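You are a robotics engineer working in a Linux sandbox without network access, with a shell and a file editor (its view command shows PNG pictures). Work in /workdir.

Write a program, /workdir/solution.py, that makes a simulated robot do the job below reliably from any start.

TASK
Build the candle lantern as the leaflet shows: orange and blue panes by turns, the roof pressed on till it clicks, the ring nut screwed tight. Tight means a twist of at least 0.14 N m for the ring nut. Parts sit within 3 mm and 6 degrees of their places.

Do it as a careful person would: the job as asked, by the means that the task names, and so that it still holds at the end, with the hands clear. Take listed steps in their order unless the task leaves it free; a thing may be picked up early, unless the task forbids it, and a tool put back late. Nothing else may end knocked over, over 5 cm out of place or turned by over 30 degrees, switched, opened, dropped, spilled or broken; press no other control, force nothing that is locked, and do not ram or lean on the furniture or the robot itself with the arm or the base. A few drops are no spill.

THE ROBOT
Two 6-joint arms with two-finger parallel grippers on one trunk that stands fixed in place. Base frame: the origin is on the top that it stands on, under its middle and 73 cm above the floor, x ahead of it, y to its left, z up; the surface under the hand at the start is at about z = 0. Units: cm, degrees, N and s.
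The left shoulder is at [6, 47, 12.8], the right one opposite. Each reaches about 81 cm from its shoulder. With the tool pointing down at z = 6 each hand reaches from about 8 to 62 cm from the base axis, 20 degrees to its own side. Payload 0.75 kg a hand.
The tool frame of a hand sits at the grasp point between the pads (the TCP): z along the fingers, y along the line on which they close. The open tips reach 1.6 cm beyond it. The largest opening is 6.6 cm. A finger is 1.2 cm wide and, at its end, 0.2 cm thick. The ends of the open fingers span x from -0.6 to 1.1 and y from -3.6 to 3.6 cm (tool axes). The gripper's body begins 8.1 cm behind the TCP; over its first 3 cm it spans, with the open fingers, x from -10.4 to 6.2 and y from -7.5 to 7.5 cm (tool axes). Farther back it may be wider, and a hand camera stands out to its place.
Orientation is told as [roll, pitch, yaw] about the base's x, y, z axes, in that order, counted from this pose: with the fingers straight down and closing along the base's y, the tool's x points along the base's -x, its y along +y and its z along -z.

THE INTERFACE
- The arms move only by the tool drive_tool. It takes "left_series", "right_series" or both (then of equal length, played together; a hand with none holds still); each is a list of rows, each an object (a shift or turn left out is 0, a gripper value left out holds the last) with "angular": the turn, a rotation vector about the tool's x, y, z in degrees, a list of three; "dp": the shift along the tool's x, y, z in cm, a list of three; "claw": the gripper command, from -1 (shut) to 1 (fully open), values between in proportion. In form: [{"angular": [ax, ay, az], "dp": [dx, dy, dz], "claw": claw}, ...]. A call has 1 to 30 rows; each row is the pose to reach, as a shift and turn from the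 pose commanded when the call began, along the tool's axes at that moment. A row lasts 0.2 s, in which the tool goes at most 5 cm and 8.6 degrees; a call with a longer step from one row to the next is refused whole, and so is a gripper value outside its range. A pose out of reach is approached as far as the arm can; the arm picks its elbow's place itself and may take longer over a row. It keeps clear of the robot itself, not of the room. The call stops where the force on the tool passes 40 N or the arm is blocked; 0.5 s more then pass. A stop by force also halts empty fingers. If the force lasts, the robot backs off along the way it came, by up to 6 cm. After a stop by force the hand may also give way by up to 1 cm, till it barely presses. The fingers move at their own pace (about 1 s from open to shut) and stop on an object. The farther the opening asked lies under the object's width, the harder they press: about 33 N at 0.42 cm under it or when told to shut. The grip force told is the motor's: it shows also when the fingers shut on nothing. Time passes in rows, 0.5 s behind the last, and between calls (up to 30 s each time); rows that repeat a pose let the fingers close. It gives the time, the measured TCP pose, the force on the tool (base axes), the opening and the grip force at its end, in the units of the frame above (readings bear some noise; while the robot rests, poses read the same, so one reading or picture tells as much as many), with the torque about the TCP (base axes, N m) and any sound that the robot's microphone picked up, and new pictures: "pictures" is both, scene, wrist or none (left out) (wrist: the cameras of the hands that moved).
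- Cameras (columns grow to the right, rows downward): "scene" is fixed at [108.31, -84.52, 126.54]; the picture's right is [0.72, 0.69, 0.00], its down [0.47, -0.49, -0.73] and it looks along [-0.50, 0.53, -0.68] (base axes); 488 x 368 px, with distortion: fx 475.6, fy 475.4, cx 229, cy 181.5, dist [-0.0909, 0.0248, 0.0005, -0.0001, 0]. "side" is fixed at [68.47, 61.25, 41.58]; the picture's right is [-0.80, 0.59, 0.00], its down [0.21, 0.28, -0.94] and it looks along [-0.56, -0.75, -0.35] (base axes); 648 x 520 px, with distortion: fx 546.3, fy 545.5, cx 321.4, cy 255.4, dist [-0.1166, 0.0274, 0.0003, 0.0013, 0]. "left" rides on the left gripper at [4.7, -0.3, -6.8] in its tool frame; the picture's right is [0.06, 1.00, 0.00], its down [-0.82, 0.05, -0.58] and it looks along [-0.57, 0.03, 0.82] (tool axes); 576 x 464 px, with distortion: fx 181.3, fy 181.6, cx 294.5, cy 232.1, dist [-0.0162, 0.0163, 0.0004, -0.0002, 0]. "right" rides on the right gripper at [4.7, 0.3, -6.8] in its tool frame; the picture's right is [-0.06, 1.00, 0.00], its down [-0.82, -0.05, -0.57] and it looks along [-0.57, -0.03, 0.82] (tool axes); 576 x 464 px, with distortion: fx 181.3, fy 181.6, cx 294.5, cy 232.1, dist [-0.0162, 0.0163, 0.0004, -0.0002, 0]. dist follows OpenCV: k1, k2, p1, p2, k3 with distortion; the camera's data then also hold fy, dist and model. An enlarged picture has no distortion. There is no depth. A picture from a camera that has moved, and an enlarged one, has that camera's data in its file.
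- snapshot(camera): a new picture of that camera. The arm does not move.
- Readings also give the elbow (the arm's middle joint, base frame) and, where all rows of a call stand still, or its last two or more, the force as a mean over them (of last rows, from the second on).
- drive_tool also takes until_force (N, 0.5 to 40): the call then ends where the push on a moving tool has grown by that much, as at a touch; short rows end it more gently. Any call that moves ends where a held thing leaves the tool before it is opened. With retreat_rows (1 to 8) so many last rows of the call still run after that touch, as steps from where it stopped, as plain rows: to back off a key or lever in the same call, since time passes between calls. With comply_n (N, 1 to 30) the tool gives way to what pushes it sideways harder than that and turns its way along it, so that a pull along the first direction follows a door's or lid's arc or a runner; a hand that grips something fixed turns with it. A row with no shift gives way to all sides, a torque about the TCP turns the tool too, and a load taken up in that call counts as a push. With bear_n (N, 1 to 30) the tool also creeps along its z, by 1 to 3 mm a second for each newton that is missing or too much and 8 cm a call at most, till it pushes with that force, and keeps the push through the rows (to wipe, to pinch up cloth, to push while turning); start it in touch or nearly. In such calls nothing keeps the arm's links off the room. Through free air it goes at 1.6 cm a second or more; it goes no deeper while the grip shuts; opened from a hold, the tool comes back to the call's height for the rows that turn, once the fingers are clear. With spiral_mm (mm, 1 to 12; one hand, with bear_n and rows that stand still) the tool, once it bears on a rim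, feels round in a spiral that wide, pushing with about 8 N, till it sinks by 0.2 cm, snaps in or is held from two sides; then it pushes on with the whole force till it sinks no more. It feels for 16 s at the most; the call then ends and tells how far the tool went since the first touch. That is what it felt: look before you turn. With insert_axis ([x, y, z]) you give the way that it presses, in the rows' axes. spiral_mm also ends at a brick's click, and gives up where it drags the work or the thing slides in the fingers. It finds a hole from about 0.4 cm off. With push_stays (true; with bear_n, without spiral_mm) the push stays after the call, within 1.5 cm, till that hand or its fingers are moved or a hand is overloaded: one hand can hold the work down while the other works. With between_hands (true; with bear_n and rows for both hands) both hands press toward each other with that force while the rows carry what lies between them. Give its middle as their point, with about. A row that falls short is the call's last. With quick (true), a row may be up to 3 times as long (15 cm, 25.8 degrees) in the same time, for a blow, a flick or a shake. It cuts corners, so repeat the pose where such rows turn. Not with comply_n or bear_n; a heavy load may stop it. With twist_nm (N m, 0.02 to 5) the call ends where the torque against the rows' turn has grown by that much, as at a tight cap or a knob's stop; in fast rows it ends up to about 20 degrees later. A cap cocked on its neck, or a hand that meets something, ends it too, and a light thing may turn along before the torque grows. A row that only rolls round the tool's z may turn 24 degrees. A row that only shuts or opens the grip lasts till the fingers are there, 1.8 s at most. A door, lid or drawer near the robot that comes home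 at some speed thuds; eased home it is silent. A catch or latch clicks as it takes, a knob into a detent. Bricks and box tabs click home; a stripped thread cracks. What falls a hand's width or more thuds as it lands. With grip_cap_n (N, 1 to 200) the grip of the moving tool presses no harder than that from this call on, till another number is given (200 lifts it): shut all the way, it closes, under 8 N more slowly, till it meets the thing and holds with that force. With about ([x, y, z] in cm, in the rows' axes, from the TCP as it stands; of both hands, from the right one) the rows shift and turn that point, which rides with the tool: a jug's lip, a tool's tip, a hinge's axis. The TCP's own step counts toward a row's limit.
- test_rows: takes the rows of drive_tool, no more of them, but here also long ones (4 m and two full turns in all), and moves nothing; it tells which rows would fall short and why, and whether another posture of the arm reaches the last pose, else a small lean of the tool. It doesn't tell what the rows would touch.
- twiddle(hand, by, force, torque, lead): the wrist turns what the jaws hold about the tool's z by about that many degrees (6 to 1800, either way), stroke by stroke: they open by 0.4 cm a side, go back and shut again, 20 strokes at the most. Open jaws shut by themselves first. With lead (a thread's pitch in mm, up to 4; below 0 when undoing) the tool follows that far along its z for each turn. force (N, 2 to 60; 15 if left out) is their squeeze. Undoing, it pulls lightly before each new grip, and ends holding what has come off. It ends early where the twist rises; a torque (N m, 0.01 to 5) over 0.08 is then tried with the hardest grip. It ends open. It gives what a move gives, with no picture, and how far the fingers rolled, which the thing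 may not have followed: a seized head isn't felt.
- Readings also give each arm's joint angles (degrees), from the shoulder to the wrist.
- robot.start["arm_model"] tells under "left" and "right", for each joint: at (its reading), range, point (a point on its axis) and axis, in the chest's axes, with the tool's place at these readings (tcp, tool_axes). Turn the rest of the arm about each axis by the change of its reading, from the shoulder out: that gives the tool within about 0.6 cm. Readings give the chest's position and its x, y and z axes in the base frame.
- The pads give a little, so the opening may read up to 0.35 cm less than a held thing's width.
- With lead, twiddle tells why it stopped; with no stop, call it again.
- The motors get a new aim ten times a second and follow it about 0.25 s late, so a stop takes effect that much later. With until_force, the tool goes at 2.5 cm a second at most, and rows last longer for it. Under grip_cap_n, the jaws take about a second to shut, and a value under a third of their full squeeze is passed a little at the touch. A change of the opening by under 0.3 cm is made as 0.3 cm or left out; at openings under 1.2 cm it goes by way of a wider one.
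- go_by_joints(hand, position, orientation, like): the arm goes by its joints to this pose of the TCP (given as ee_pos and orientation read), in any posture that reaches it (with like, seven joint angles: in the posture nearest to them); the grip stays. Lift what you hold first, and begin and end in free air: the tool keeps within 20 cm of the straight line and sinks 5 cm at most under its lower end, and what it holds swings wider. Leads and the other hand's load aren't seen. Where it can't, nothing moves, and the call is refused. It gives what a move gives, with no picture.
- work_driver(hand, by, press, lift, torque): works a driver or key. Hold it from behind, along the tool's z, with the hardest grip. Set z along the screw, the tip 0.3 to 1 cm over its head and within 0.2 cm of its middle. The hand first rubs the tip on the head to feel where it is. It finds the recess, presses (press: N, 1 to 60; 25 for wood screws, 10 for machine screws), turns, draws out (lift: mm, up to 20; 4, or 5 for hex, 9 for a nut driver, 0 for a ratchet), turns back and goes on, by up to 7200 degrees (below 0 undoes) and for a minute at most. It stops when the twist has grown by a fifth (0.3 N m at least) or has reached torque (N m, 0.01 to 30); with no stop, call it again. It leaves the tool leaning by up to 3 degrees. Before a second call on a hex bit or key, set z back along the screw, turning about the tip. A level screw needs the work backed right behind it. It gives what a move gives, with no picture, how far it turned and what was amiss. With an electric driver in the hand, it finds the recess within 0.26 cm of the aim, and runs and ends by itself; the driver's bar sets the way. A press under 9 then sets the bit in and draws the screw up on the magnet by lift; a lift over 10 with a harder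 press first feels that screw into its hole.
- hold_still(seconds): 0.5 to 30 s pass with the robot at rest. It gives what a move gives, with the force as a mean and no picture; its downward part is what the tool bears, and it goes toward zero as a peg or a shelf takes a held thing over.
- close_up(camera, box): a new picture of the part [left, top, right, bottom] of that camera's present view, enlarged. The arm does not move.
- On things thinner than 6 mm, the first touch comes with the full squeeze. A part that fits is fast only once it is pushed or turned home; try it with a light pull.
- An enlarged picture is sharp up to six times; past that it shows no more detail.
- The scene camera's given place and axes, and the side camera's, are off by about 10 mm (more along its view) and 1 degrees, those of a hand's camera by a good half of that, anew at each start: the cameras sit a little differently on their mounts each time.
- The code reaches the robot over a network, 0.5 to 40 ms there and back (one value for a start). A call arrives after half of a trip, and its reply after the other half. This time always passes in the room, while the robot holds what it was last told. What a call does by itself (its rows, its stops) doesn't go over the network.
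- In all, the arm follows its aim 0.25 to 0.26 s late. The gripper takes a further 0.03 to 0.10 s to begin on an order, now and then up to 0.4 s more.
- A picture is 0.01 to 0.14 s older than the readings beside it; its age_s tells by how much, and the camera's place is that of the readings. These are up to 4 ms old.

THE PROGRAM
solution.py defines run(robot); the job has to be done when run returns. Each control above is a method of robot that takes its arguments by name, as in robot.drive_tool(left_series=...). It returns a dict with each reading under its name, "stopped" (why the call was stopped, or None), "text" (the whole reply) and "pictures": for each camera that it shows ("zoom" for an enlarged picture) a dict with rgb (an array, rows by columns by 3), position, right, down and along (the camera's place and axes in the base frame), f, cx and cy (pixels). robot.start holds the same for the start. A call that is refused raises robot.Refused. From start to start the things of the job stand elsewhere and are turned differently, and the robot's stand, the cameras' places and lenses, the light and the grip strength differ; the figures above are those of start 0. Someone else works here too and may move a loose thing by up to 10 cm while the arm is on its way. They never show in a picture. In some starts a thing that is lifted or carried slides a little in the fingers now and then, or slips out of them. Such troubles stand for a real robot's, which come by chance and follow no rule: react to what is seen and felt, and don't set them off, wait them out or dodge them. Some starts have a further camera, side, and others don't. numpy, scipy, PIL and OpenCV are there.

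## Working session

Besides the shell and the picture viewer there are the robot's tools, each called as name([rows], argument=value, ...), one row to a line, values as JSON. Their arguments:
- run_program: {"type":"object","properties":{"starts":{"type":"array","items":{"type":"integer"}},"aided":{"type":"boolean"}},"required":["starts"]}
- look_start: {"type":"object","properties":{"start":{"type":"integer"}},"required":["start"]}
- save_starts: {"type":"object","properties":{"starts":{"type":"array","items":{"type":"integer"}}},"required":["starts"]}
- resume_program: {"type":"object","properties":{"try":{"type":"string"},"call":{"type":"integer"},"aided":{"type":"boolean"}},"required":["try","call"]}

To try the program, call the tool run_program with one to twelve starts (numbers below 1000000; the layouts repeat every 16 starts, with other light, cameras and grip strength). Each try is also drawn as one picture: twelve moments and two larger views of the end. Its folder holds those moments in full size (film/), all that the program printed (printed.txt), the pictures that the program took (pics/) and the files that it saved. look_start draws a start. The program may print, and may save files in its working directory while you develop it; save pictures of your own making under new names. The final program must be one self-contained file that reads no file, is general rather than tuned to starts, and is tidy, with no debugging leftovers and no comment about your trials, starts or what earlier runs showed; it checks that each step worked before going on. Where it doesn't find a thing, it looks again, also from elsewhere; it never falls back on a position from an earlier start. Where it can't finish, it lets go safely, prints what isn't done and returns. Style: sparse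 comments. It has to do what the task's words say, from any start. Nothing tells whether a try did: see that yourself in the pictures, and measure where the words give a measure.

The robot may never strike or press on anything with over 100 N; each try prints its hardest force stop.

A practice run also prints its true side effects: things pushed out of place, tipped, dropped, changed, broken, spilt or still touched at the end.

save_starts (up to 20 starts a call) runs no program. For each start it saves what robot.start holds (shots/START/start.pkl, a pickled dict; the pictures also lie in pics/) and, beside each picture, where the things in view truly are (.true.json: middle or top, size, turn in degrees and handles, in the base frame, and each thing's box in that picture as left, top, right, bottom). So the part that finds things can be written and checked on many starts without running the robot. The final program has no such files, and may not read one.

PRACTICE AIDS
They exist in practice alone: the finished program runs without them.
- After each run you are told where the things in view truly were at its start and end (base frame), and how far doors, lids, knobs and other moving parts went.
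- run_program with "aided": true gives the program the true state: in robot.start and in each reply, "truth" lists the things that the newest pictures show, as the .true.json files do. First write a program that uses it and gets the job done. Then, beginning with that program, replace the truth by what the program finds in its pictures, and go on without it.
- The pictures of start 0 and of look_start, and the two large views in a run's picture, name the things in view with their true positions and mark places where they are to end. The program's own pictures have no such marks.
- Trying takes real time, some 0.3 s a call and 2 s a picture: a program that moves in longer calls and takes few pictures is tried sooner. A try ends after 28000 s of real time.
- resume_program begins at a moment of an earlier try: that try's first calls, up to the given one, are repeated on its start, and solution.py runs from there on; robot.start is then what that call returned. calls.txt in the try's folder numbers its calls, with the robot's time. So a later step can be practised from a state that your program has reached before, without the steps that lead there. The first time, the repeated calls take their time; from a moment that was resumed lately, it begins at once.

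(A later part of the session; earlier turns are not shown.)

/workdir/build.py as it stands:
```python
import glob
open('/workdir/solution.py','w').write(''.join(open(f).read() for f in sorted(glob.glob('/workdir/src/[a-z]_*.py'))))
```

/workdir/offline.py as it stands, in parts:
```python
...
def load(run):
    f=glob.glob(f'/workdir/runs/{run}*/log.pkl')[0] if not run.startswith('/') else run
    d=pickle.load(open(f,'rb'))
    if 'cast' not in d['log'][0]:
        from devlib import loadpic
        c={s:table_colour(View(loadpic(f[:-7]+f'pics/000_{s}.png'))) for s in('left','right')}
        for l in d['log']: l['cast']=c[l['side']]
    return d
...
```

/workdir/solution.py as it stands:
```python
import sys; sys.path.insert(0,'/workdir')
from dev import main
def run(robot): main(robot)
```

```bash
cd /workdir && cat dev.py
```

```text
# dev harness: loads src/*, adds truth helpers and logging
import glob,pickle,time,sys,traceback
for _f in sorted(glob.glob('/workdir/src/[a-z]_*.py')): exec(compile(open(_f).read(),_f,'exec'))
np.set_printoptions(suppress=True,linewidth=200,precision=2)
NAMES={'frame':'lantern frame','candle holder':'candle holder','candle':'short candle','roof':'lantern roof','ring nut':'ring nut','orange pane':'orange pane','blue pane':'blue pane','rack':'pane holder'}
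def truth_pose(t):
    n=t['name']; x,y,z=t['centre']; z0=t['foot_top_z'][0]
    if n in('lantern frame','lantern roof'): return flat(x,y,t['yaw']+90,z0)
    if n=='ring nut':
        d=toward(t['yaw']-90); return pose(np.array([x,y,1.35])-2.45*d,np.c_[np.cross(Z,d),Z,d])
    if n=='pane holder': return flat(x,y,t['yaw']+90,0)
    return flat(x,y,t['yaw'],z0)
def all_truth(reply,acc=None):
    return reply.get('truth') or []
def seed(b,truth,spread=(.2,.2,.03,.2,.2,2)):
    for th in b.things:
        c=[t for t in truth if t['name']==NAMES[th.name]]
        if 'pane' in th.name and th.name!='rack':
            c.sort(key=lambda t:t['centre'][1]); k=b.panes[th.colour].index(th); c=c[k:k+1]
        if th.name=='rack': c=[t for t in c if (t['centre'][1]<0)==(th is b.racks['orange'])]
        if c and not th.found: th.put(None,truth_pose(c[0]),spread)
    return [t.name for t in b.things if not t.found]
def layout_truth(robot):
    # true places of everything at the start, from the saved layouts
    tr=robot.start['truth']; fr=[t for t in tr if t['name']=='lantern frame'][0]
    for n in range(16):
        out=[]
        import json
        for f in glob.glob(f'/workdir/shots/{n}/pics/*.true.json'):
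            t=json.load(open(f)); t=t.get('things',t) if isinstance(t,dict) else t
            for x in t:
                if not any(o['name']==x['name'] and o['centre']==x['centre'] for o in out): out.append(x)
        if any(o['name']==fr['name'] and norm(np.subtract(o['centre'],fr['centre']))<.15 for o in out): return out
    return tr
class Tap:
    """Wraps robot: keeps the last truth and counts pictures."""
    def __init__(s,robot): s.r=robot; s.start=robot.start; s.Refused=robot.Refused; s.truth=robot.start.get('truth'); s.calls=0; s.last=robot.start
    def __getattr__(s,name):
        def f(**kw):
            r=getattr(s.r,name)(**kw); s.calls+=1; s.last=r
            if r.get('truth'): s.truth=r['truth']
            return r
        return f
LOG=[]
def INDEX(b,t): return 14 if t.shape is LANTERN else 13 if t is b.stand_in else [b.frame,b.roof,b.holder,b.nut,b.candle,*b.panes['orange'],b.racks['orange'],*b.panes['blue'],b.racks['blue']].index(t)
_view=Hand.view
def _logview(self,picture):
    v=_view(self,picture); b=Hand.bench
    v.index=len(LOG)
    LOG.append(dict(side=self.side,pic={k:(cv2.imencode('.png',np.asarray(x))[1] if k=='rgb' else x) for k,x in picture.items()},q=self.q,opening=self.opening,eye=self.eye()[0],tool=self.pose,
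        things={INDEX(b,t):t.pose for t in b.things if t.found},truth=getattr(self.robot,'truth',None),other=(self.other.q,self.other.opening),cast=self.cast,call=self.robot.calls))
    return v
Hand.view=_logview
_match=Bench.match
VERB=[1]
def _logmatch(self,thing,view):
    t=time.process_time(); r=_match(self,thing,view); fit,sur,up=r
    LOG[view.index].setdefault('fits',[]).append((INDEX(self,thing),fit.pose,float(fit.share),float(sur)))
    if VERB[0]==1 or VERB[0]==2 and (fit.share<.8 or sur>3.5 or thing.name in('roof','ring nut')): print('  v%d %s %s share %.2f n %d surprise %.1f shift %s %.2fs'%(view.index,view.hand.side[0],thing.name,fit.share,fit.count,sur,up[2],time.process_time()-t))
    return r
Bench.match=_logmatch
_binit=Bench.__init__
def _init(self,robot):
    Hand.bench=self; _binit(self,robot)
Bench.__init__=_init
def dump(b):
    pickle.dump(dict(log=LOG,cal={h.side:(h.offsets.value,h.mount.value,h.lens) for h in b.hands}),open('log.pkl','wb'))
ARM=[]
_send=Hand.send
def _logsend(self,commands,**kw):
    try: return _send(self,commands,**kw)
    finally: ARM.append((self.side,self.aim.copy(),self.q.copy(),self.force,self.torque,self.held is not None,self.robot.calls,self.robot.last.get('text','')[:0]))
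Hand.send=_logsend
def dump(b):
    pickle.dump(dict(log=LOG,arm=ARM,cal={h.side:(h.offsets.value,h.mount.value,h.lens,h.base.value) for h in b.hands}),open('log.pkl','wb'))
def sound(robot):
    return [l for l in robot.last.get('text','').split('\n') if any(w in l.lower() for w in('sound','click','thud','crack','heard'))]
def rel(b,part): return unscrew(inv(b.frame.pose)@part.pose)
def true_rel(b,robot,name):
    fr=[t for t in robot.truth if t['name']=='lantern frame']
    return [(np.round(np.subtract(t['centre'],fr[0]['centre'])[:2],1).tolist(),t['foot_top_z'],t['tilt']) for t in robot.truth if t['name']==name and fr and norm(np.subtract(t['centre'],fr[0]['centre'])[:2])<8]
import copyreg
def save_state(b,name):
    hs=[(h,h.robot) for h in b.hands]
    for h,_ in hs: h.robot=None
    shapes={id(v):k for k,v in globals().items() if isinstance(v,Solid)}
    class P(pickle.Pickler):
        def persistent_id(s,o): return shapes.get(id(o))
    P(open(name,'wb')).dump(b)
    for h,r in hs: h.robot=r
    print('STATE',name,'call',hs[0][1].calls)
def load_state(robot,name):
    class U(pickle.Unpickler):
        def persistent_load(s,k): return globals()[k]
    b=U(open(name,'rb')).load(); Hand.bench=b
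    for h in b.hands: h.robot=robot; h.heard=''
    return b
def errors(b,truth):
    out=[]
    for th in b.things:
        c=[t for t in truth if t['name']==NAMES[th.name]]
        if not th.found: out.append(th.name+' MISSING'); continue
        if not c: continue
        t=min(c,key=lambda t:norm(np.subtract(t['centre'],th.middle))); T=truth_pose(t); e=norm(apply(T,th.shape.middle)-th.middle)
        per={'frame':60,'roof':60,'ring nut':360}.get(th.name,180); ax=2 if th.name=='ring nut' else 0
        a=0 if 'candle' in th.name else wrap(heading(T[:3,ax])-heading(th.pose[:3,ax]),per)
        if e>.45 or abs(a)>4 or abs(T[2,2]-th.pose[2,2])>.3: out.append('%s %.1f %.0f%s'%(th.name,e,a,'' if th.upright else ' lying'))
    return out
def trace(b,robot,upto=None):
    """Prints one line a step, and troubles with the truth."""
    _p=b.persist; t0=time.time()
    def persist(step,*a):
        try: return _p(step,*a)
        finally:
            part=a[0] if a else {'fit_roof':b.roof,'fit_nut':b.nut}.get(step.__name__)
            NOTE.append('%s c%d v%d'%(part.name.replace(' pane','')[-6:] if part else step.__name__,robot.calls,len(LOG)))
            if step.__name__=='take_stock' and robot.truth: NOTE.append(str(errors(b,layout_truth(robot))))
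    b.persist=persist
    _r=b.recover
    def recover(trouble):
        print('   at c%d v%d'%(robot.calls,len(LOG)),[(h.side[0],h.pose[:3,3].round(1).tolist(),h.opening,h.held and h.held.name) for h in b.hands if h.claw<1]); _r(trouble)
    b.recover=recover
NOTE=[]
def main(robot):
    robot=Tap(robot); b=Builder(robot); VERB[0]=0; trace(b,robot)
    try: b.build()
    except Exception: traceback.print_exc(file=sys.stdout,limit=-3)
    print(' | '.join(NOTE),'cpu %.0f'%time.process_time()); dump(b)
STAT=[]
def _true(b,part):
    tr=b.left.robot.truth or []; fr=[t for t in tr if t['name']=='lantern frame']; c=[t for t in tr if t['name']==NAMES[part.name]]
    if not fr or not c: return None
    t=min(c,key=lambda t:norm(np.subtract(t['centre'],part.middle)))
    return np.r_[np.subtract(t['centre'],fr[0]['centre'])[:2],t['foot_top_z'][0],t['tilt'],t['yaw'],fr[0]['yaw'],fr[0]['tilt']]
_measure=Handler.measure
def _logmeasure(b,hand,*d):
    part=hand.held; before=b.off(part); r=_measure(b,hand,*d)
    STAT.append(dict(ev='measure',name=part.name,ok=r,before=before,off=b.off(part),true=_true(b,part) if hasattr(hand.robot,'truth') else None,P=part.pose,F=b.frame.pose,seat=part.seat,v=len(LOG),call=hand.robot.calls,side=hand.side,held=part.place.value,dipped=bool(STAT and STAT[-1]['ev']=='dip'))); return r
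Handler.measure=_logmeasure
_dip=Hand.dip
def _logdip(h,*a,**k):
    _dip(h,*a,**k); STAT.append(dict(ev='dip',name=h.held.name,off=Hand.bench.off(h.held)))
Hand.dip=_logdip
_shut=Handler.shut
def _logshut(b,hand,thing,width):
    try: _shut(b,hand,thing,width)
    finally: STAT.append(dict(ev='shut',name=thing.name,width=width,opening=hand.opening,call=hand.robot.calls))
Handler.shut=_logshut
_seen=Builder.seen_off
def _logseen(b,part,doubt):
    r=_seen(b,part,doubt); STAT.append(dict(ev='seen',name=part.name,off=r,heard=b.left.heard+b.right.heard)); return r
Builder.seen_off=_logseen
def dump(b):
    pickle.dump(dict(log=LOG,arm=ARM,stat=STAT,cal={h.side:(h.offsets.value,h.mount.value,h.lens,h.base.value) for h in b.hands}),open('log.pkl','wb'))
```

```bash
cd /workdir && python3 build.py && cat > tmp/stat.py <<'E'
import pickle,glob,sys,numpy as np
np.set_printoptions(suppress=True,linewidth=200,precision=2)
for d in sorted(glob.glob('runs/%s_start*'%sys.argv[1])):
    f=glob.glob(d+'/**/log.pkl',recursive=True)
    if not f: print(d,'no log'); continue
    L=pickle.load(open(f[0],'rb')); st=L['stat']; arm=L['arm']
    seen=[(s['name'],s['off'][:3].round(2).tolist(),s['heard'][-40:]) for s in st if s['ev']=='seen']
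    dips={}
    for s in st:
        if s['ev']=='measure' and s['dipped']: dips.setdefault(s['name'],[]).append(round(s['off'][2],2))
    print(d[5:],seen); print('    ',dips)
E
python3 tmp/stat.py 023
```

```text
023_start16 [('roof', [-0.02, -0.04, 0.11], 'heard: snap'), ('ring nut', [-0.09, 0.01, -0.09], 'heard: snap')]
     {'candle holder': [np.float64(0.91)], 'candle': [np.float64(0.7)], 'orange pane': [np.float64(9.3), np.float64(9.27), np.float64(9.5)], 'blue pane': [np.float64(9.15), np.float64(9.41), np.float64(9.13)], 'roof': [np.float64(0.22)], 'ring nut': [np.float64(0.45)]}
023_start19 [('roof', [-0.05, -0.03, 0.2], 'heard: snap'), ('ring nut', [-0.1, 0.05, -0.36], 'heard: snap')]
     {'candle holder': [np.float64(0.79)], 'candle': [np.float64(0.96)], 'orange pane': [np.float64(10.21), np.float64(9.37), np.float64(9.3), np.float64(9.46)], 'blue pane': [np.float64(9.54), np.float64(9.61), np.float64(9.54)], 'roof': [np.float64(0.37)], 'ring nut': [np.float64(0.62)]}
023_start21 [('roof', [-0.06, -0.05, 0.08], 'heard: snap'), ('ring nut', [-0.02, 0.05, 0.14], 'heard: snap')]
     {'candle holder': [np.float64(0.17)], 'candle': [np.float64(0.98)], 'orange pane': [np.float64(9.43), np.float64(9.25), np.float64(9.31)], 'blue pane': [np.float64(9.43), np.float64(9.32), np.float64(9.21)], 'roof': [np.float64(0.42)], 'ring nut': [np.float64(0.4)]}
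023_start22 [('roof', [-0.05, 0.02, 0.21], 'heard: snap'), ('ring nut', [0.07, 0.02, 0.06], 'heard: snap')]
     {'candle holder': [np.float64(0.8)], 'candle': [np.float64(1.27)], 'orange pane': [np.float64(9.42), np.float64(9.44), np.float64(9.35)], 'blue pane': [np.float64(9.16), np.float64(9.34), np.float64(9.41)], 'roof': [np.float64(0.3)], 'ring nut': [np.float64(0.52)]}
023_start23 [('roof', [0.04, 0.04, -0.03], 'heard: snap'), ('ring nut', [-0.02, -0.0, 0.03], 'heard: snapheard: pop')]
     {'candle holder': [np.float64(0.73)], 'candle': [np.float64(1.22)], 'orange pane': [np.float64(9.58), np.float64(9.4), np.float64(9.63)], 'blue pane': [np.float64(9.27), np.float64(9.51), np.float64(9.34)], 'roof': [np.float64(0.29)], 'ring nut': [np.float64(0.56)]}
023_start25 [('roof', [-0.04, -0.03, 0.17], 'heard: snap'), ('ring nut', [-0.01, -0.02, -0.03], 'heard: snap')]
     {'candle holder': [np.float64(0.91)], 'candle': [np.float64(1.19)], 'orange pane': [np.float64(9.37), np.float64(9.28), np.float64(9.11)], 'blue pane': [np.float64(9.56), np.float64(9.49), np.float64(9.37)], 'roof': [np.float64(0.35)], 'ring nut': [np.float64(0.4)]}
023_start26 [('roof', [-0.03, 0.07, 0.04], 'heard: snap'), ('ring nut', [-0.04, 0.06, -0.08], 'heard: snap')]
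     {'candle holder': [np.float64(0.67)], 'candle': [np.float64(0.97)], 'orange pane': [np.float64(9.43), np.float64(9.33), np.float64(9.44)], 'blue pane': [np.float64(9.38), np.float64(9.32), np.float64(9.53)], 'roof': [np.float64(0.74), np.float64(0.3)], 'ring nut': [np.float64(0.75)]}
023_start27 [('roof', [-0.05, 0.07, 0.11], 'heard: snap'), ('ring nut', [-0.06, -0.0, -0.08], 'heard: snap')]
     {'candle holder': [np.float64(0.78)], 'candle': [np.float64(0.78)], 'orange pane': [np.float64(9.26), np.float64(9.3), np.float64(9.26)], 'blue pane': [np.float64(9.07), np.float64(9.34), np.float64(9.45)], 'roof': [np.float64(1.04), np.float64(0.28)], 'ring nut': [np.float64(0.52)]}
023_start28 [('roof', [0.02, 0.04, -0.02], 'heard: snap'), ('ring nut', [-0.01, 0.05, 0.03], 'heard: snap')]
     {'candle holder': [np.float64(0.65)], 'candle': [np.float64(1.15)], 'orange pane': [np.float64(9.41), np.float64(9.35), np.float64(9.32)], 'blue pane': [np.float64(8.99), np.float64(9.52), np.float64(9.47)], 'roof': [np.float64(0.27)], 'ring nut': [np.float64(0.4)]}
023_start29 [('roof', [-0.04, 0.02, 0.2], 'heard: snap'), ('ring nut', [-0.01, 0.04, -0.07], 'heard: snap')]
     {'candle holder': [np.float64(0.74)], 'candle': [np.float64(0.88)], 'orange pane': [np.float64(10.0), np.float64(9.4), np.float64(9.34), np.float64(9.61)], 'blue pane': [np.float64(9.22), np.float64(9.58), np.float64(9.24)], 'roof': [np.float64(0.48)], 'ring nut': [np.float64(0.56)]}
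023_start30 [('roof', [-0.04, -0.02, 0.07], 'heard: snap'), ('ring nut', [0.03, 0.05, 0.0], 'heard: snap')]
     {'candle holder': [np.float64(0.55)], 'candle': [np.float64(1.2)], 'orange pane': [np.float64(9.28), np.float64(9.27), np.float64(9.52)], 'blue pane': [np.float64(9.52), np.float64(9.47), np.float64(9.49)], 'roof': [np.float64(0.26)], 'ring nut': [np.float64(0.63)]}
023_start31 [('roof', [0.03, 0.02, 0.03], 'heard: snap'), ('ring nut', [0.06, 0.03, 0.01], 'heard: snap')]
     {'candle holder': [np.float64(0.85)], 'candle': [np.float64(1.03)], 'orange pane': [np.float64(9.4), np.float64(9.24), np.float64(9.41)], 'blue pane': [np.float64(9.42), np.float64(9.57), np.float64(9.41)], 'roof': [np.float64(0.19)], 'ring nut': [np.float64(0.65)]}
```

```bash
cd /workdir && cat tmp/arm.py; cat runs/023_start23/printed.txt; cat runs/023_start28/printed.txt; cat runs/023_start29/printed.txt; ls runs/023_start23
```

```text
import sys; sys.path.insert(0,'/workdir')
from offline import *
d=load(sys.argv[1]); a,z=int(sys.argv[2]),int(sys.argv[3]); idx=int(sys.argv[4]) if len(sys.argv)>4 else None
ev=[]
for side,aim,q,F,Tq,held,call,_ in d['arm']:
    if a<=call<=z:
        off,_,_,base=d['cal'][side]; T=base@Kinematics((6,47*(1 if side=='left' else -1),12.8)).forward(q+off)
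        ev.append((call,'%s tcp %s lag %s F %s'%(side[0],T[:3,3].round(2),(aim-q).round(1),F)))
for i,l in enumerate(d['log']):
    if a<=l['call']<=z and idx is not None and idx in l['things']:
        Fr=l['things'].get(0,l['things'].get(14)); R=inv(Fr)@l['things'][idx]
        ev.append((l['call'],'v%d rel %s tilt %s frame %s'%(i,R[:3,3].round(2),np.degrees(R[:2,2]).round(1),Fr[:3,3].round(2))))
for c,s in sorted(ev): print(c,s)
The lantern is built.
survey c41 v16 | take_stock c65 v28 | ['roof 0.5 -1'] | holder c96 v36 | candle c131 v44 | orange c176 v52 | orange c204 v58 | orange c231 v64 | blue c275 v72 | blue c307 v78 | blue c335 v84 | roof c362 v90 | ng nut c539 v99 cpu 38
Trying again: the candle holder is not where it was.
   at c92 v34 [('r', [16.4, -36.1, 13.6], 0.0, None)]
Trying again: the ring nut is not where it was.
   at c401 v98 [('l', [20.8, 4.9, 21.8], 4.44, None), ('r', [24.2, -17.8, 8.3], 3.37, None)]
The lantern is built.
survey c43 v16 | take_stock c80 v33 | ['rack 0.5 -0'] | holder c133 v44 | candle c166 v52 | orange c193 v58 | orange c221 v64 | orange c249 v70 | blue c296 v78 | blue c326 v84 | blue c353 v90 | roof c381 v96 | ng nut c589 v109 cpu 41
Trying again: the candle holder is not where it was.
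   at c85 v29 [('r', [30.1, -15.2, 11.6], 3.55, None)]
The lantern is built.
survey c43 v16 | take_stock c64 v26 | ['blue pane 0.5 -0', 'blue pane 0.5 -0', 'rack 0.5 -0'] | holder c125 v39 | candle c159 v47 | orange c212 v59 | orange c239 v65 | orange c271 v71 | blue c321 v79 | blue c348 v85 | blue c378 v91 | roof c406 v97 | ng nut c578 v107 cpu 40
calls.txt
film
film.png
log.pkl
pics
printed.txt
solution.py
```

```bash
cd /workdir && grep -n -i "pop\|snap" runs/023_start23/calls.txt | cut -c1-300; sed -n '360,365p' runs/023_start23/calls.txt | cut -c1-250; python3 tmp/arm.py 023_start23 395 540 | grep -v "^[0-9]* v" | awk '{print}' | head -150 | cut -c1-130
```

```text
4:4 4.5 s snapshot
43:43 94.7 s snapshot
49:49 101.7 s snapshot
55:55 108.6 s snapshot
57:57 110.5 s snapshot
360 523.9 s drive_tool
361 525.9 s drive_tool
362 526.8 s close_up
363 528.1 s drive_tool
364 529.1 s drive_tool
365 534.4 s drive_tool
395 r tcp [ 16.83 -11.94  38.79] lag [ 0.1 -0.6 -0.   0.2 -0.2  0. ] F [0.2 1.5 1. ]
396 r tcp [ 33.49 -20.26  27.23] lag [ 0.  -0.2 -1.1  0.3  0.3  0.1] F [-4.5 -2.2 -2.3]
399 l tcp [18.96  4.86 23.56] lag [-0.2 -0.5 -0.4  0.2 -0.2 -0.2] F [-1.6  6.3 -3.9]
400 l tcp [18.94  4.88 23.52] lag [ 0.  -1.4  0.3 -0.1 -0.1  0. ] F [ 0.3 -3.3 -0.2]
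401 l tcp [19.04  4.73 22.57] lag [-0.1  0.1 -0.5 -0.1  0.1  0. ] F [0.6 0.7 4.5]
402 l tcp [19.04  4.75 22.52] lag [-0.   0.4 -0.5 -0.2 -0.   0. ] F [-1.6  3.8  3.9]
403 l tcp [18.95  4.76 22.48] lag [ 0.1 -1.6 -0.2  0.1 -0.3  0. ] F [-1.1  0.9 -0.6]
406 l tcp [18.79  5.18 22.63] lag [ 0.  -2.5  0.5 -0.2 -0.4 -0.1] F [ 1.9 -5.6  1.9]
407 l tcp [18.82  5.09 22.61] lag [-0.2 -1.2  0.3 -0.  -0.3  0.2] F [ 1.2 -0.3  1.3]
408 l tcp [18.81  5.09 22.62] lag [-0.3 -1.3 -0.3  0.  -0.1 -0.3] F [ 1.1 -0.1 -1.7]
409 l tcp [18.89  5.11 22.52] lag [-0.1 -0.2  0.  -0.  -0.3 -0.3] F [0.5 0.  2. ]
410 l tcp [18.84  5.13 22.31] lag [-0.1 -0.3  0.3  0.1 -0.6 -0.4] F [-0.9  1.1 11.5]
413 l tcp [18.74  5.12 22.23] lag [-0.  -0.2  0.   0.1 -0.4  0.3] F [-0.9  2.1  9.9]
414 l tcp [18.76  5.11 22.19] lag [ 0.  -1.4 -0.3 -0.1 -0.  -0.2] F [ 0.5 -0.1 -0.5]
415 l tcp [18.76  5.11 22.21] lag [ 0.  -1.4 -0.2 -0.1 -0.1 -0.2] F [ 0.1  0.2 -1.4]
417 l tcp [18.76  5.13 22.25] lag [-0.  -1.3 -0.2  0.  -0.1 -0.4] F [-0.7  0.5 -1.4]
418 l tcp [18.78  5.07 22.36] lag [-0.2 -1.3 -0.8  0.  -0.  -0. ] F [-1.3  3.3 -3.6]
419 l tcp [18.76  5.07 22.37] lag [ 0.  -1.3 -0.3 -0.  -0.1  0. ] F [ 1.4 -3.   2.1]
420 l tcp [18.76  5.08 22.37] lag [ 0.  -1.3 -0.3 -0.  -0.1  0. ] F [ 1.3 -2.6  0.8]
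422 l tcp [18.85  5.03 22.31] lag [-0.  -1.4 -0.3 -0.1  0.1  0.6] F [ 0.8 -3.3  0.4]
423 l tcp [18.86  5.03 22.32] lag [-0.  -1.3 -0.3  0.  -0.1 -0.3] F [ 0.9 -0.8  0.7]
424 l tcp [18.86  5.03 22.33] lag [-0.  -1.3 -0.2  0.  -0.1 -0.3] F [-0.6 -0.4 -0.1]
426 l tcp [18.83  5.07 22.37] lag [ 0.1 -1.3 -0.3 -0.1 -0.1 -0.5] F [ 0.1  0.1 -1.2]
427 l tcp [18.76  5.05 22.38] lag [-0.2 -1.3 -0.3  0.1 -0.1 -0.2] F [ 0.3 -0.1 -0.3]
428 l tcp [18.74  5.04 22.39] lag [ 0.  -1.4 -0.2 -0.  -0.1  0. ] F [ 0.8 -1.   0.1]
429 l tcp [18.74  5.05 22.39] lag [ 0.1 -1.4 -0.2 -0.1 -0.1  0.1] F [ 0.9 -0.5  0.2]
431 l tcp [18.86  5.07 22.34] lag [-0.1 -1.4 -0.3 -0.1 -0.   0.4] F [ 2.4 -1.8  0.4]
432 l tcp [18.85  5.07 22.36] lag [ 0.  -1.3 -0.2  0.  -0.1 -0.2] F [ 0.6 -0.8 -0.5]
433 l tcp [18.85  5.07 22.36] lag [ 0.  -1.3 -0.4 -0.   0.  -0.2] F [-0.1 -1.3 -0.1]
435 l tcp [18.82  5.13 22.39] lag [-0.  -1.3 -0.3  0.  -0.2 -0.4] F [ 0.1  0.1 -0.3]
436 l tcp [18.85  4.96 22.39] lag [-0.3 -1.3 -0.3  0.   0.  -0.3] F [ 1.  -2.7  1.5]
437 l tcp [18.71  4.96 22.38] lag [-0.  -1.4 -0.2 -0.   0.4  0.1] F [-0.1 -2.5  0.6]
438 l tcp [18.81  5.13 22.18] lag [-0.  -1.3  0.  -0.1 -0.  -0.1] F [ 1.2 -4.3  2.4]
439 l tcp [18.79  5.01 22.32] lag [-0.3 -1.4 -0.5  0.  -0.1 -0. ] F [-0.4  2.3 -2.9]
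440 l tcp [18.76  5.   22.33] lag [ 0.1 -1.3 -0.3 -0.   0.  -0. ] F [ 0.  -0.5  0.1]
441 l tcp [18.76  5.   22.33] lag [ 0.1 -1.3 -0.3 -0.   0.  -0. ] F [-0.7 -0.8 -0.2]
443 l tcp [18.78  5.1  22.27] lag [ 0.  -1.3 -0.5 -0.1 -0.1  0.3] F [ 0.4 -0.4 -0.3]
444 l tcp [18.78  5.1  22.28] lag [-0.  -1.3 -0.3  0.  -0.1 -0.3] F [ 0.3 -0.6 -0.4]
445 l tcp [18.78  5.1  22.29] lag [-0.  -1.3 -0.2  0.  -0.1 -0.3] F [ 0.6 -0.8  0.3]
447 l tcp [18.73  5.15 22.33] lag [ 0.  -1.3 -0.3  0.  -0.2 -0.2] F [ 0.4  0.3 -0.8]
448 l tcp [18.78  5.01 22.36] lag [-0.  -1.3 -0.2 -0.3 -0.2 -0. ] F [ 0.  -0.2  1. ]
449 l tcp [18.77  5.   22.38] lag [ 0.  -1.4 -0.2 -0.  -0.1  0. ] F [ 0.2 -0.6  0.4]
450 l tcp [18.87  4.91 22.53] lag [ 0.  -1.3 -0.  -0.2  0.1  0.1] F [ 1.1 -1.7  0.3]
451 l tcp [18.87  4.91 22.53] lag [ 0.  -1.3 -0.  -0.2  0.1  0.1] F [ 0.4 -1.2  0.6]
453 l tcp [18.72  5.14 22.48] lag [-0.  -1.1 -0.4  0.1 -0.3  0.5] F [-1.2  4.2  0.3]
454 l tcp [18.73  5.13 22.49] lag [ 0.  -1.4 -0.2 -0.1 -0.1 -0.2] F [-1.   1.4 -2.5]
455 l tcp [18.73  5.13 22.51] lag [ 0.  -1.3 -0.3 -0.  -0.  -0.2] F [-0.4  1.7 -2. ]
457 l tcp [18.72  5.12 22.53] lag [ 0.  -1.3 -0.3 -0.   0.  -0.4] F [ 0.2  0.5 -1.1]
458 l tcp [18.78  4.99 22.  ] lag [-0.  -0.6 -0.2  0.1 -0.1 -0. ] F [-1.   4.5 -1.4]
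459 l tcp [18.74  5.12 22.28] lag [ 0.  -1.3 -0.7 -0.  -0.  -0.1] F [-0.8  3.1 -3.1]
460 l tcp [18.74  5.11 22.3 ] lag [ 0.  -1.4 -0.2 -0.  -0.1  0. ] F [ 0.6  2.2 -0.6]
461 l tcp [18.74  5.11 22.3 ] lag [ 0.  -1.4 -0.2 -0.  -0.1  0. ] F [-0.7  1.6  0.9]
463 l tcp [18.86  5.02 22.24] lag [-0.1 -1.5 -0.1 -0.1  0.1  0.5] F [ 1.7 -4.9  0.7]
464 l tcp [18.86  5.03 22.25] lag [-0.  -1.3 -0.3  0.  -0.1 -0.2] F [ 0.4 -0.5 -0.9]
465 l tcp [18.86  5.03 22.25] lag [-0.  -1.3 -0.3  0.  -0.1 -0.2] F [-0.4 -1.2  1. ]
467 l tcp [18.87  5.05 22.29] lag [ 0.  -1.3 -0.2 -0.1 -0.2 -0.4] F [ 1.  -1.   0.4]
468 l tcp [18.78  5.13 22.12] lag [-0.2 -1.3  0.1  0.  -0.1 -0. ] F [ 1.5 -3.1  2.6]
469 l tcp [18.73  5.   22.13] lag [-0.  -1.3 -0.4 -0.1 -0.1 -0.2] F [ 0.  -1.6  0.6]
470 l tcp [18.72  4.99 22.13] lag [ 0.  -1.4 -0.2 -0.  -0.1  0.1] F [ 0.4 -0.2 -0.1]
471 l tcp [18.72  5.   22.13] lag [ 0.  -1.4 -0.3 -0.  -0.1  0.1] F [ 1.3 -1.5  1.4]
473 l tcp [18.7   5.09 22.12] lag [ 0.  -1.3 -0.4 -0.  -0.2  0.2] F [ 0.1  0.  -0.9]
474 l tcp [18.72  5.08 22.15] lag [-0.  -1.4 -0.2  0.  -0.1 -0.1] F [-0.1  1.6 -1.1]
475 l tcp [18.72  5.07 22.17] lag [-0.  -1.4 -0.1  0.  -0.2 -0.1] F [-0.2  0.6 -1.3]
477 l tcp [18.76  5.1  22.26] lag [-0.1 -1.3 -0.2 -0.  -0.1 -0.5] F [ 1.1 -1.9  0.3]
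478 l tcp [18.76  5.09 22.28] lag [ 0.  -1.3 -0.3 -0.   0.  -0.1] F [ 1.9 -3.4  3.8]
479 l tcp [18.77  5.04 22.4 ] lag [ 0.1 -1.3 -0.1 -0.1  0.  -0. ] F [-0.6  1.4  0.3]
480 l tcp [18.78  5.04 22.41] lag [ 0.1 -1.3 -0.1 -0.1 -0.  -0.1] F [ 0.1  1.2 -0.8]
482 l tcp [18.69  5.11 22.34] lag [ 0.  -1.3 -0.2  0.1 -0.2  0.4] F [ 0.5 -0.6  1.3]
483 l tcp [18.69  5.13 22.34] lag [-0.  -1.3 -0.3  0.  -0.  -0.3] F [-1.1  0.4 -1.8]
484 l tcp [18.69  5.13 22.36] lag [-0.  -1.3 -0.3  0.  -0.1 -0.3] F [ 0.7  0.9 -1.9]
486 l tcp [18.67  5.25 22.4 ] lag [-0.  -1.3 -0.3 -0.  -0.3 -0.5] F [-1.6  3.5 -1.9]
487 l tcp [18.75  5.04 22.19] lag [ 0.1 -1.3  0.4 -0.1 -0.4  0.1] F [ 0.7 -3.2  2.7]
488 l tcp [18.77  5.   22.35] lag [ 0.  -1.3 -0.1 -0.1 -0.   0. ] F [ 0.9 -1.3 -0.6]
489 l tcp [18.76  5.01 22.34] lag [ 0.  -1.2 -0.2 -0.1 -0.   0. ] F [-0.6 -0.6 -0.1]
491 l tcp [18.64  5.1  22.27] lag [ 0.  -1.2 -0.3  0.2 -0.2  0.4] F [-1.3  0.4  3.1]
492 l tcp [18.62  5.12 22.27] lag [ 0.1 -1.3 -0.3 -0.1 -0.1 -0.2] F [ 0.3 -2.7  1.1]
493 l tcp [18.62  5.12 22.26] lag [ 0.1 -1.3 -0.3 -0.1 -0.  -0.2] F [ 0.7 -2.2  1.8]
495 l tcp [18.61  5.14 22.31] lag [-0.  -1.2 -0.4  0.1  0.1 -0.5] F [-0.4  1.5 -0.7]
496 l tcp [18.77  5.05 22.16] lag [-0.  -0.1 -0.8  0.1  0.1 -0. ] F [ 0.2  1.8 -0.1]
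497 l tcp [18.79  5.   22.3 ] lag [ 0.  -1.2 -0.3 -0.   0.2  0. ] F [ 0.1 -0.9 -0.3]
498 l tcp [18.78  5.01 22.29] lag [ 0.  -1.2 -0.2 -0.   0.1  0. ] F [ 1.1 -1.4 -0.9]
500 l tcp [18.64  5.11 22.24] lag [-0.  -1.2 -0.4  0.3 -0.2  0.7] F [-0.1  0.2  2.4]
501 l tcp [18.64  5.13 22.24] lag [ 0.  -1.3 -0.4 -0.1  0.1 -0.3] F [-0.4 -1.5 -0.5]
502 l tcp [18.65  5.13 22.25] lag [ 0.  -1.3 -0.4 -0.1  0.  -0.4] F [-0.7 -0.8  0.6]
504 l tcp [18.66  5.18 22.28] lag [-0.1 -1.3 -0.3  0.  -0.2 -0.5] F [-0.5  0.3 -1. ]
505 l tcp [18.73  4.97 21.95] lag [-0.1 -0.4 -0.6  0.1  0.  -0.3] F [-1.9  5.3 -1.9]
506 l tcp [18.67  4.97 22.01] lag [ 0.  -1.2 -0.3  0.1  0.   0.1] F [-0.5 -2.  -0.5]
507 l tcp [18.67  4.97 22.01] lag [ 0.  -1.2 -0.3  0.1  0.   0.1] F [ 1.2  0.2 -0.9]
509 l tcp [18.69  5.01 21.95] lag [ 0.  -1.2 -0.4  0.1  0.   0.4] F [ 0.2 -2.3  0.6]
510 l tcp [18.71  5.01 21.94] lag [ 0.  -1.4 -0.2 -0.1 -0.1 -0.2] F [ 1.1 -2.  -0.1]
511 l tcp [18.7   5.01 21.93] lag [ 0.  -1.4 -0.3 -0.1 -0.1 -0.2] F [ 1.2 -1.3  0.3]
513 l tcp [18.7   5.01 21.95] lag [-0.  -1.3 -0.4  0.1  0.1 -0.4] F [ 0.7 -1.7  0. ]
514 l tcp [18.71  5.02 21.96] lag [ 0.  -1.4 -0.2 -0.1 -0.1  0. ] F [-0.1 -0.2 -0.3]
515 l tcp [18.72  5.01 21.96] lag [ 0.  -1.4 -0.2 -0.1 -0.1  0. ] F [-0.2 -0.2  1.1]
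516 l tcp [18.66  5.01 21.95] lag [0. 0. 0. 0. 0. 0.] F [ 0.   2.3 -0.7]
517 l tcp [18.67  5.   21.95] lag [-0.  -0.4  0.4 -0.  -0.7  0.1] F [ 0.3 -0.9  4. ]
518 l tcp [18.67  5.   21.96] lag [ 0.  -0.1  0.7 -0.  -0.8  0.2] F [ 0.3 -1.   9.9]
519 l tcp [18.66  5.01 21.96] lag [-0.  -0.   0.6  0.  -0.7  0.8] F [ 0.3 -1.3  8.2]
520 l tcp [18.66  5.01 21.96] lag [-0.   0.   0.5  0.1 -0.6  1. ] F [-0.2  1.8  5.2]
521 l tcp [18.65  5.01 21.96] lag [-0.1 -0.   0.6  0.2 -0.7  0.9] F [-0.1  0.3  6.3]
522 l tcp [18.64  5.01 21.95] lag [-0.   0.2  0.2  0.1 -0.3  0.8] F [-0.1  1.6  5.7]
523 l tcp [18.64  5.02 21.95] lag [-0.   0.2  0.2  0.1 -0.3  1.4] F [-0.4 -1.4  6.6]
524 l tcp [18.64  5.02 21.95] lag [-0.1  0.2  0.2  0.2 -0.3  0.9] F [-1.8 -0.1  3.7]
525 l tcp [18.64  5.02 21.95] lag [-0.   0.2  0.2  0.1 -0.3  1.3] F [ 0.2 -1.1  6.1]
526 l tcp [18.65  5.01 21.96] lag [-0.   0.2  0.3  0.1 -0.4  1.5] F [-0.2 -1.   6. ]
527 l tcp [18.65  5.01 21.96] lag [ 0.   0.2  0.2 -0.  -0.3  1.4] F [-1.   1.1  3.7]
528 l tcp [18.65  5.01 21.96] lag [-0.   0.3  0.2  0.1 -0.2  1.3] F [-1.3  2.2  4.9]
529 l tcp [18.64  5.01 21.96] lag [-0.   0.2  0.2  0.1 -0.3  1.5] F [ 0.3 -1.2  5.4]
530 l tcp [18.64  5.01 21.96] lag [-0.   0.2  0.2  0.1 -0.3  1.4] F [-0.6 -0.2  6.9]
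531 l tcp [18.64  5.02 21.96] lag [-0.   0.3  0.2  0.1 -0.3  1.3] F [-1.8  1.6  3.5]
532 l tcp [18.64  5.02 21.96] lag [-0.   0.2  0.2  0.1 -0.3  1.6] F [-2.6  2.8  0.5]
533 l tcp [18.64  5.02 21.96] lag [-0.   0.2  0.2  0.1 -0.3  1.4] F [-1.4  3.4 -0.5]
534 l tcp [18.63  5.02 21.96] lag [ 0.   0.2  0.2  0.1 -0.3  1.4] F [-0.2 -1.4  6.1]
535 l tcp [18.63  5.02 21.96] lag [ 0.1  0.3  0.2 -0.  -0.3  1.9] F [-0.3 -0.6  6.7]
536 l tcp [18.63  5.01 22.01] lag [ 0.  -1.3 -0.3  0.   0.  -0.2] F [ 0.1 -1.  -1.7]
537 l tcp [18.61  5.   22.07] lag [ 0.  -1.3 -0.2 -0.  -0.1 -0.1] F [ 0.8 -1.9 -1.2]
538 l tcp [18.58  5.2  27.97] lag [-0.   0.8 -0.6 -0.   0.4 -0. ] F [-1.3  5.7 -3.2]
```

```bash
cd /workdir && cat > tmp/tr.py <<'E'
import pickle,sys,numpy as np
L=pickle.load(open('runs/%s/log.pkl'%sys.argv[1],'rb'))
a=int(sys.argv[2]); names=sys.argv[3:]
for i,l in enumerate(L['log']):
    if i>=a and l['truth']:
        print(i,l['call'],[(t['name'][-5:],t['centre'],t['foot_top_z'],t['yaw'],t['tilt']) for t in l['truth'] if any(n in t['name'] for n in names)])
E
python3 tmp/tr.py 023_start23 84 roof frame nut; python3 tmp/arm.py 023_start23 345 362 | cut -c1-130
```

```text
84 339 [('frame', [18.9, 5.2, 5.8], [0.0, 11.5], -80.0, 0), (' roof', [-1.3, 25.5, 4.2], [0.0, 8.4], 92.0, 0), ('g nut', [5.6, -11.2, 1.4], [0.0, 2.7], 26.0, 90)]
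85 347 [('frame', [18.9, 5.2, 5.8], [0.0, 11.5], -80.0, 0), (' roof', [19.4, 5.5, 16.8], [12.6, 21.0], 160.0, 0), ('g nut', [5.6, -11.2, 1.4], [0.0, 2.7], 26.0, 90)]
86 348 [('frame', [18.9, 5.2, 5.8], [0.0, 11.5], -80.0, 0), (' roof', [19.4, 5.5, 16.8], [12.6, 21.0], 160.0, 0), ('g nut', [5.6, -11.2, 1.4], [0.0, 2.7], 26.0, 90)]
87 352 [('frame', [18.9, 5.2, 5.8], [0.0, 11.5], -80.0, 0), (' roof', [19.0, 5.0, 15.2], [10.6, 19.8], 160.0, 2), ('g nut', [5.6, -11.2, 1.4], [0.0, 2.7], 26.0, 90)]
88 353 [('frame', [18.9, 5.2, 5.8], [0.0, 11.5], -80.0, 0), (' roof', [19.0, 5.0, 15.2], [10.6, 19.8], 160.0, 2), ('g nut', [5.6, -11.2, 1.4], [0.0, 2.7], 26.0, 90)]
89 362 [('frame', [18.9, 5.1, 5.8], [0.0, 11.5], -80.0, 0), (' roof', [18.9, 5.1, 14.9], [10.7, 19.1], 160.0, 0), ('g nut', [5.6, -11.2, 1.4], [0.0, 2.7], 26.0, 90)]
90 366 [('frame', [18.9, 5.1, 5.8], [0.0, 11.5], -80.0, 0), (' roof', [18.9, 5.1, 14.9], [10.7, 19.1], 160.0, 0), ('g nut', [5.6, -11.2, 1.4], [0.0, 2.7], 26.0, 90)]
91 373 [('frame', [18.9, 5.1, 5.8], [0.0, 11.5], -80.0, 0), (' roof', [18.9, 5.1, 14.9], [10.7, 19.1], 160.0, 0), ('g nut', [5.8, -11.3, 6.4], [5.0, 7.7], 26.0, 90)]
92 377 [('frame', [18.9, 5.1, 5.8], [0.0, 11.5], -80.0, 0), (' roof', [18.9, 5.1, 14.9], [10.7, 19.1], 160.0, 0), ('g nut', [15.6, -5.0, 34.1], [31.2, 37.1], -164.0, 46)]
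93 382 [('frame', [18.9, 5.1, 5.8], [0.0, 11.5], -80.0, 0), (' roof', [18.9, 5.1, 14.9], [10.7, 19.1], 160.0, 0), ('g nut', [15.6, -5.1, 34.5], [31.6, 37.4], -164.0, 46)]
94 397 [('frame', [18.9, 5.1, 5.8], [0.0, 11.5], -80.0, 0), (' roof', [18.9, 5.1, 14.9], [10.7, 19.1], 160.0, 0), ('g nut', [18.9, 5.3, 22.8], [20.2, 25.4], 69.0, 5)]
95 398 [('frame', [18.9, 5.1, 5.8], [0.0, 11.5], -80.0, 0), (' roof', [18.9, 5.1, 14.9], [10.7, 19.1], 160.0, 0), ('g nut', [18.9, 5.3, 22.8], [20.2, 25.4], 69.0, 5)]
96 404 [('frame', [18.9, 5.1, 5.8], [0.0, 11.5], -80.0, 0), (' roof', [18.9, 5.1, 14.9], [10.7, 19.1], 160.0, 0), ('g nut', [19.1, 4.9, 21.3], [18.6, 24.1], 70.0, 7)]
97 405 [('frame', [18.9, 5.1, 5.8], [0.0, 11.5], -80.0, 0), (' roof', [18.9, 5.1, 14.9], [10.7, 19.1], 160.0, 0), ('g nut', [19.1, 4.9, 21.3], [18.6, 24.1], 70.0, 7)]
98 539 [('frame', [18.9, 5.2, 5.8], [0.0, 11.5], -81.0, 0), (' roof', [18.9, 5.2, 15.0], [10.8, 19.2], 157.0, 0), ('g nut', [18.9, 5.2, 20.7], [18.2, 23.2], 67.0, 0)]
345 l tcp [19.12  5.62 19.2 ] lag [ 0.1 -0.2 -1.2  0.  -0.  -0.4] F [-0.9  4.5 -3.4]
346 r tcp [10.24 -9.02 18.35] lag [ 0.  -1.7  0.1 -0.5 -0.3  0.1] F [-0.7  4.6  1.6]
349 l tcp [18.72  5.01 18.49] lag [-0.2 -0.5 -0.7 -0.1 -0.2 -0.3] F [-0.1  3.2 -2.9]
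350 l tcp [18.8   4.93 17.65] lag [-0.  -0.1 -0.2 -0.1 -0.1  0.1] F [-0.7  3.   3.5]
351 l tcp [18.79  4.93 17.64] lag [ 0.1 -1.4 -0.2 -0.1 -0.1  0.1] F [-0.9  1.1 -0.4]
354 l tcp [18.79  4.94 17.62] lag [ 0.  -0.2  0.1 -0.  -0.5  0.1] F [-1.   0.7  5.6]
355 l tcp [18.75  5.01 17.43] lag [-0.  -0.1  0.3  0.1 -0.8 -0.1] F [-0.1  2.1 14.1]
356 l tcp [18.77  5.03 17.42] lag [-0.1  0.3  0.4  0.2 -1.  -0.1] F [-1.   4.1 15.4]
357 l tcp [18.78  5.03 17.41] lag [-0.1  0.5  0.6  0.2 -1.2 -0.1] F [-2.1  4.6 18. ]
358 l tcp [18.76  5.12 17.33] lag [-0.1  0.9  0.6  0.1 -1.3 -0.1] F [-2.6  8.2 21.7]
359 l tcp [18.71  5.18 16.91] lag [ 0.1 -1.7 -0.6 -0.1 -0.   0.1] F [-0.2  0.7 -1.2]
360 l tcp [18.71  5.17 16.94] lag [ 0.1 -1.7 -0.5 -0.1 -0.1  0.1] F [ 0.5 -0.1 -1.9]
361 l tcp [18.72  5.24 22.25] lag [ 0.  -2.1 -0.6 -0.1  0.  -0.2] F [ 0.5  0.2 -1.4]
```

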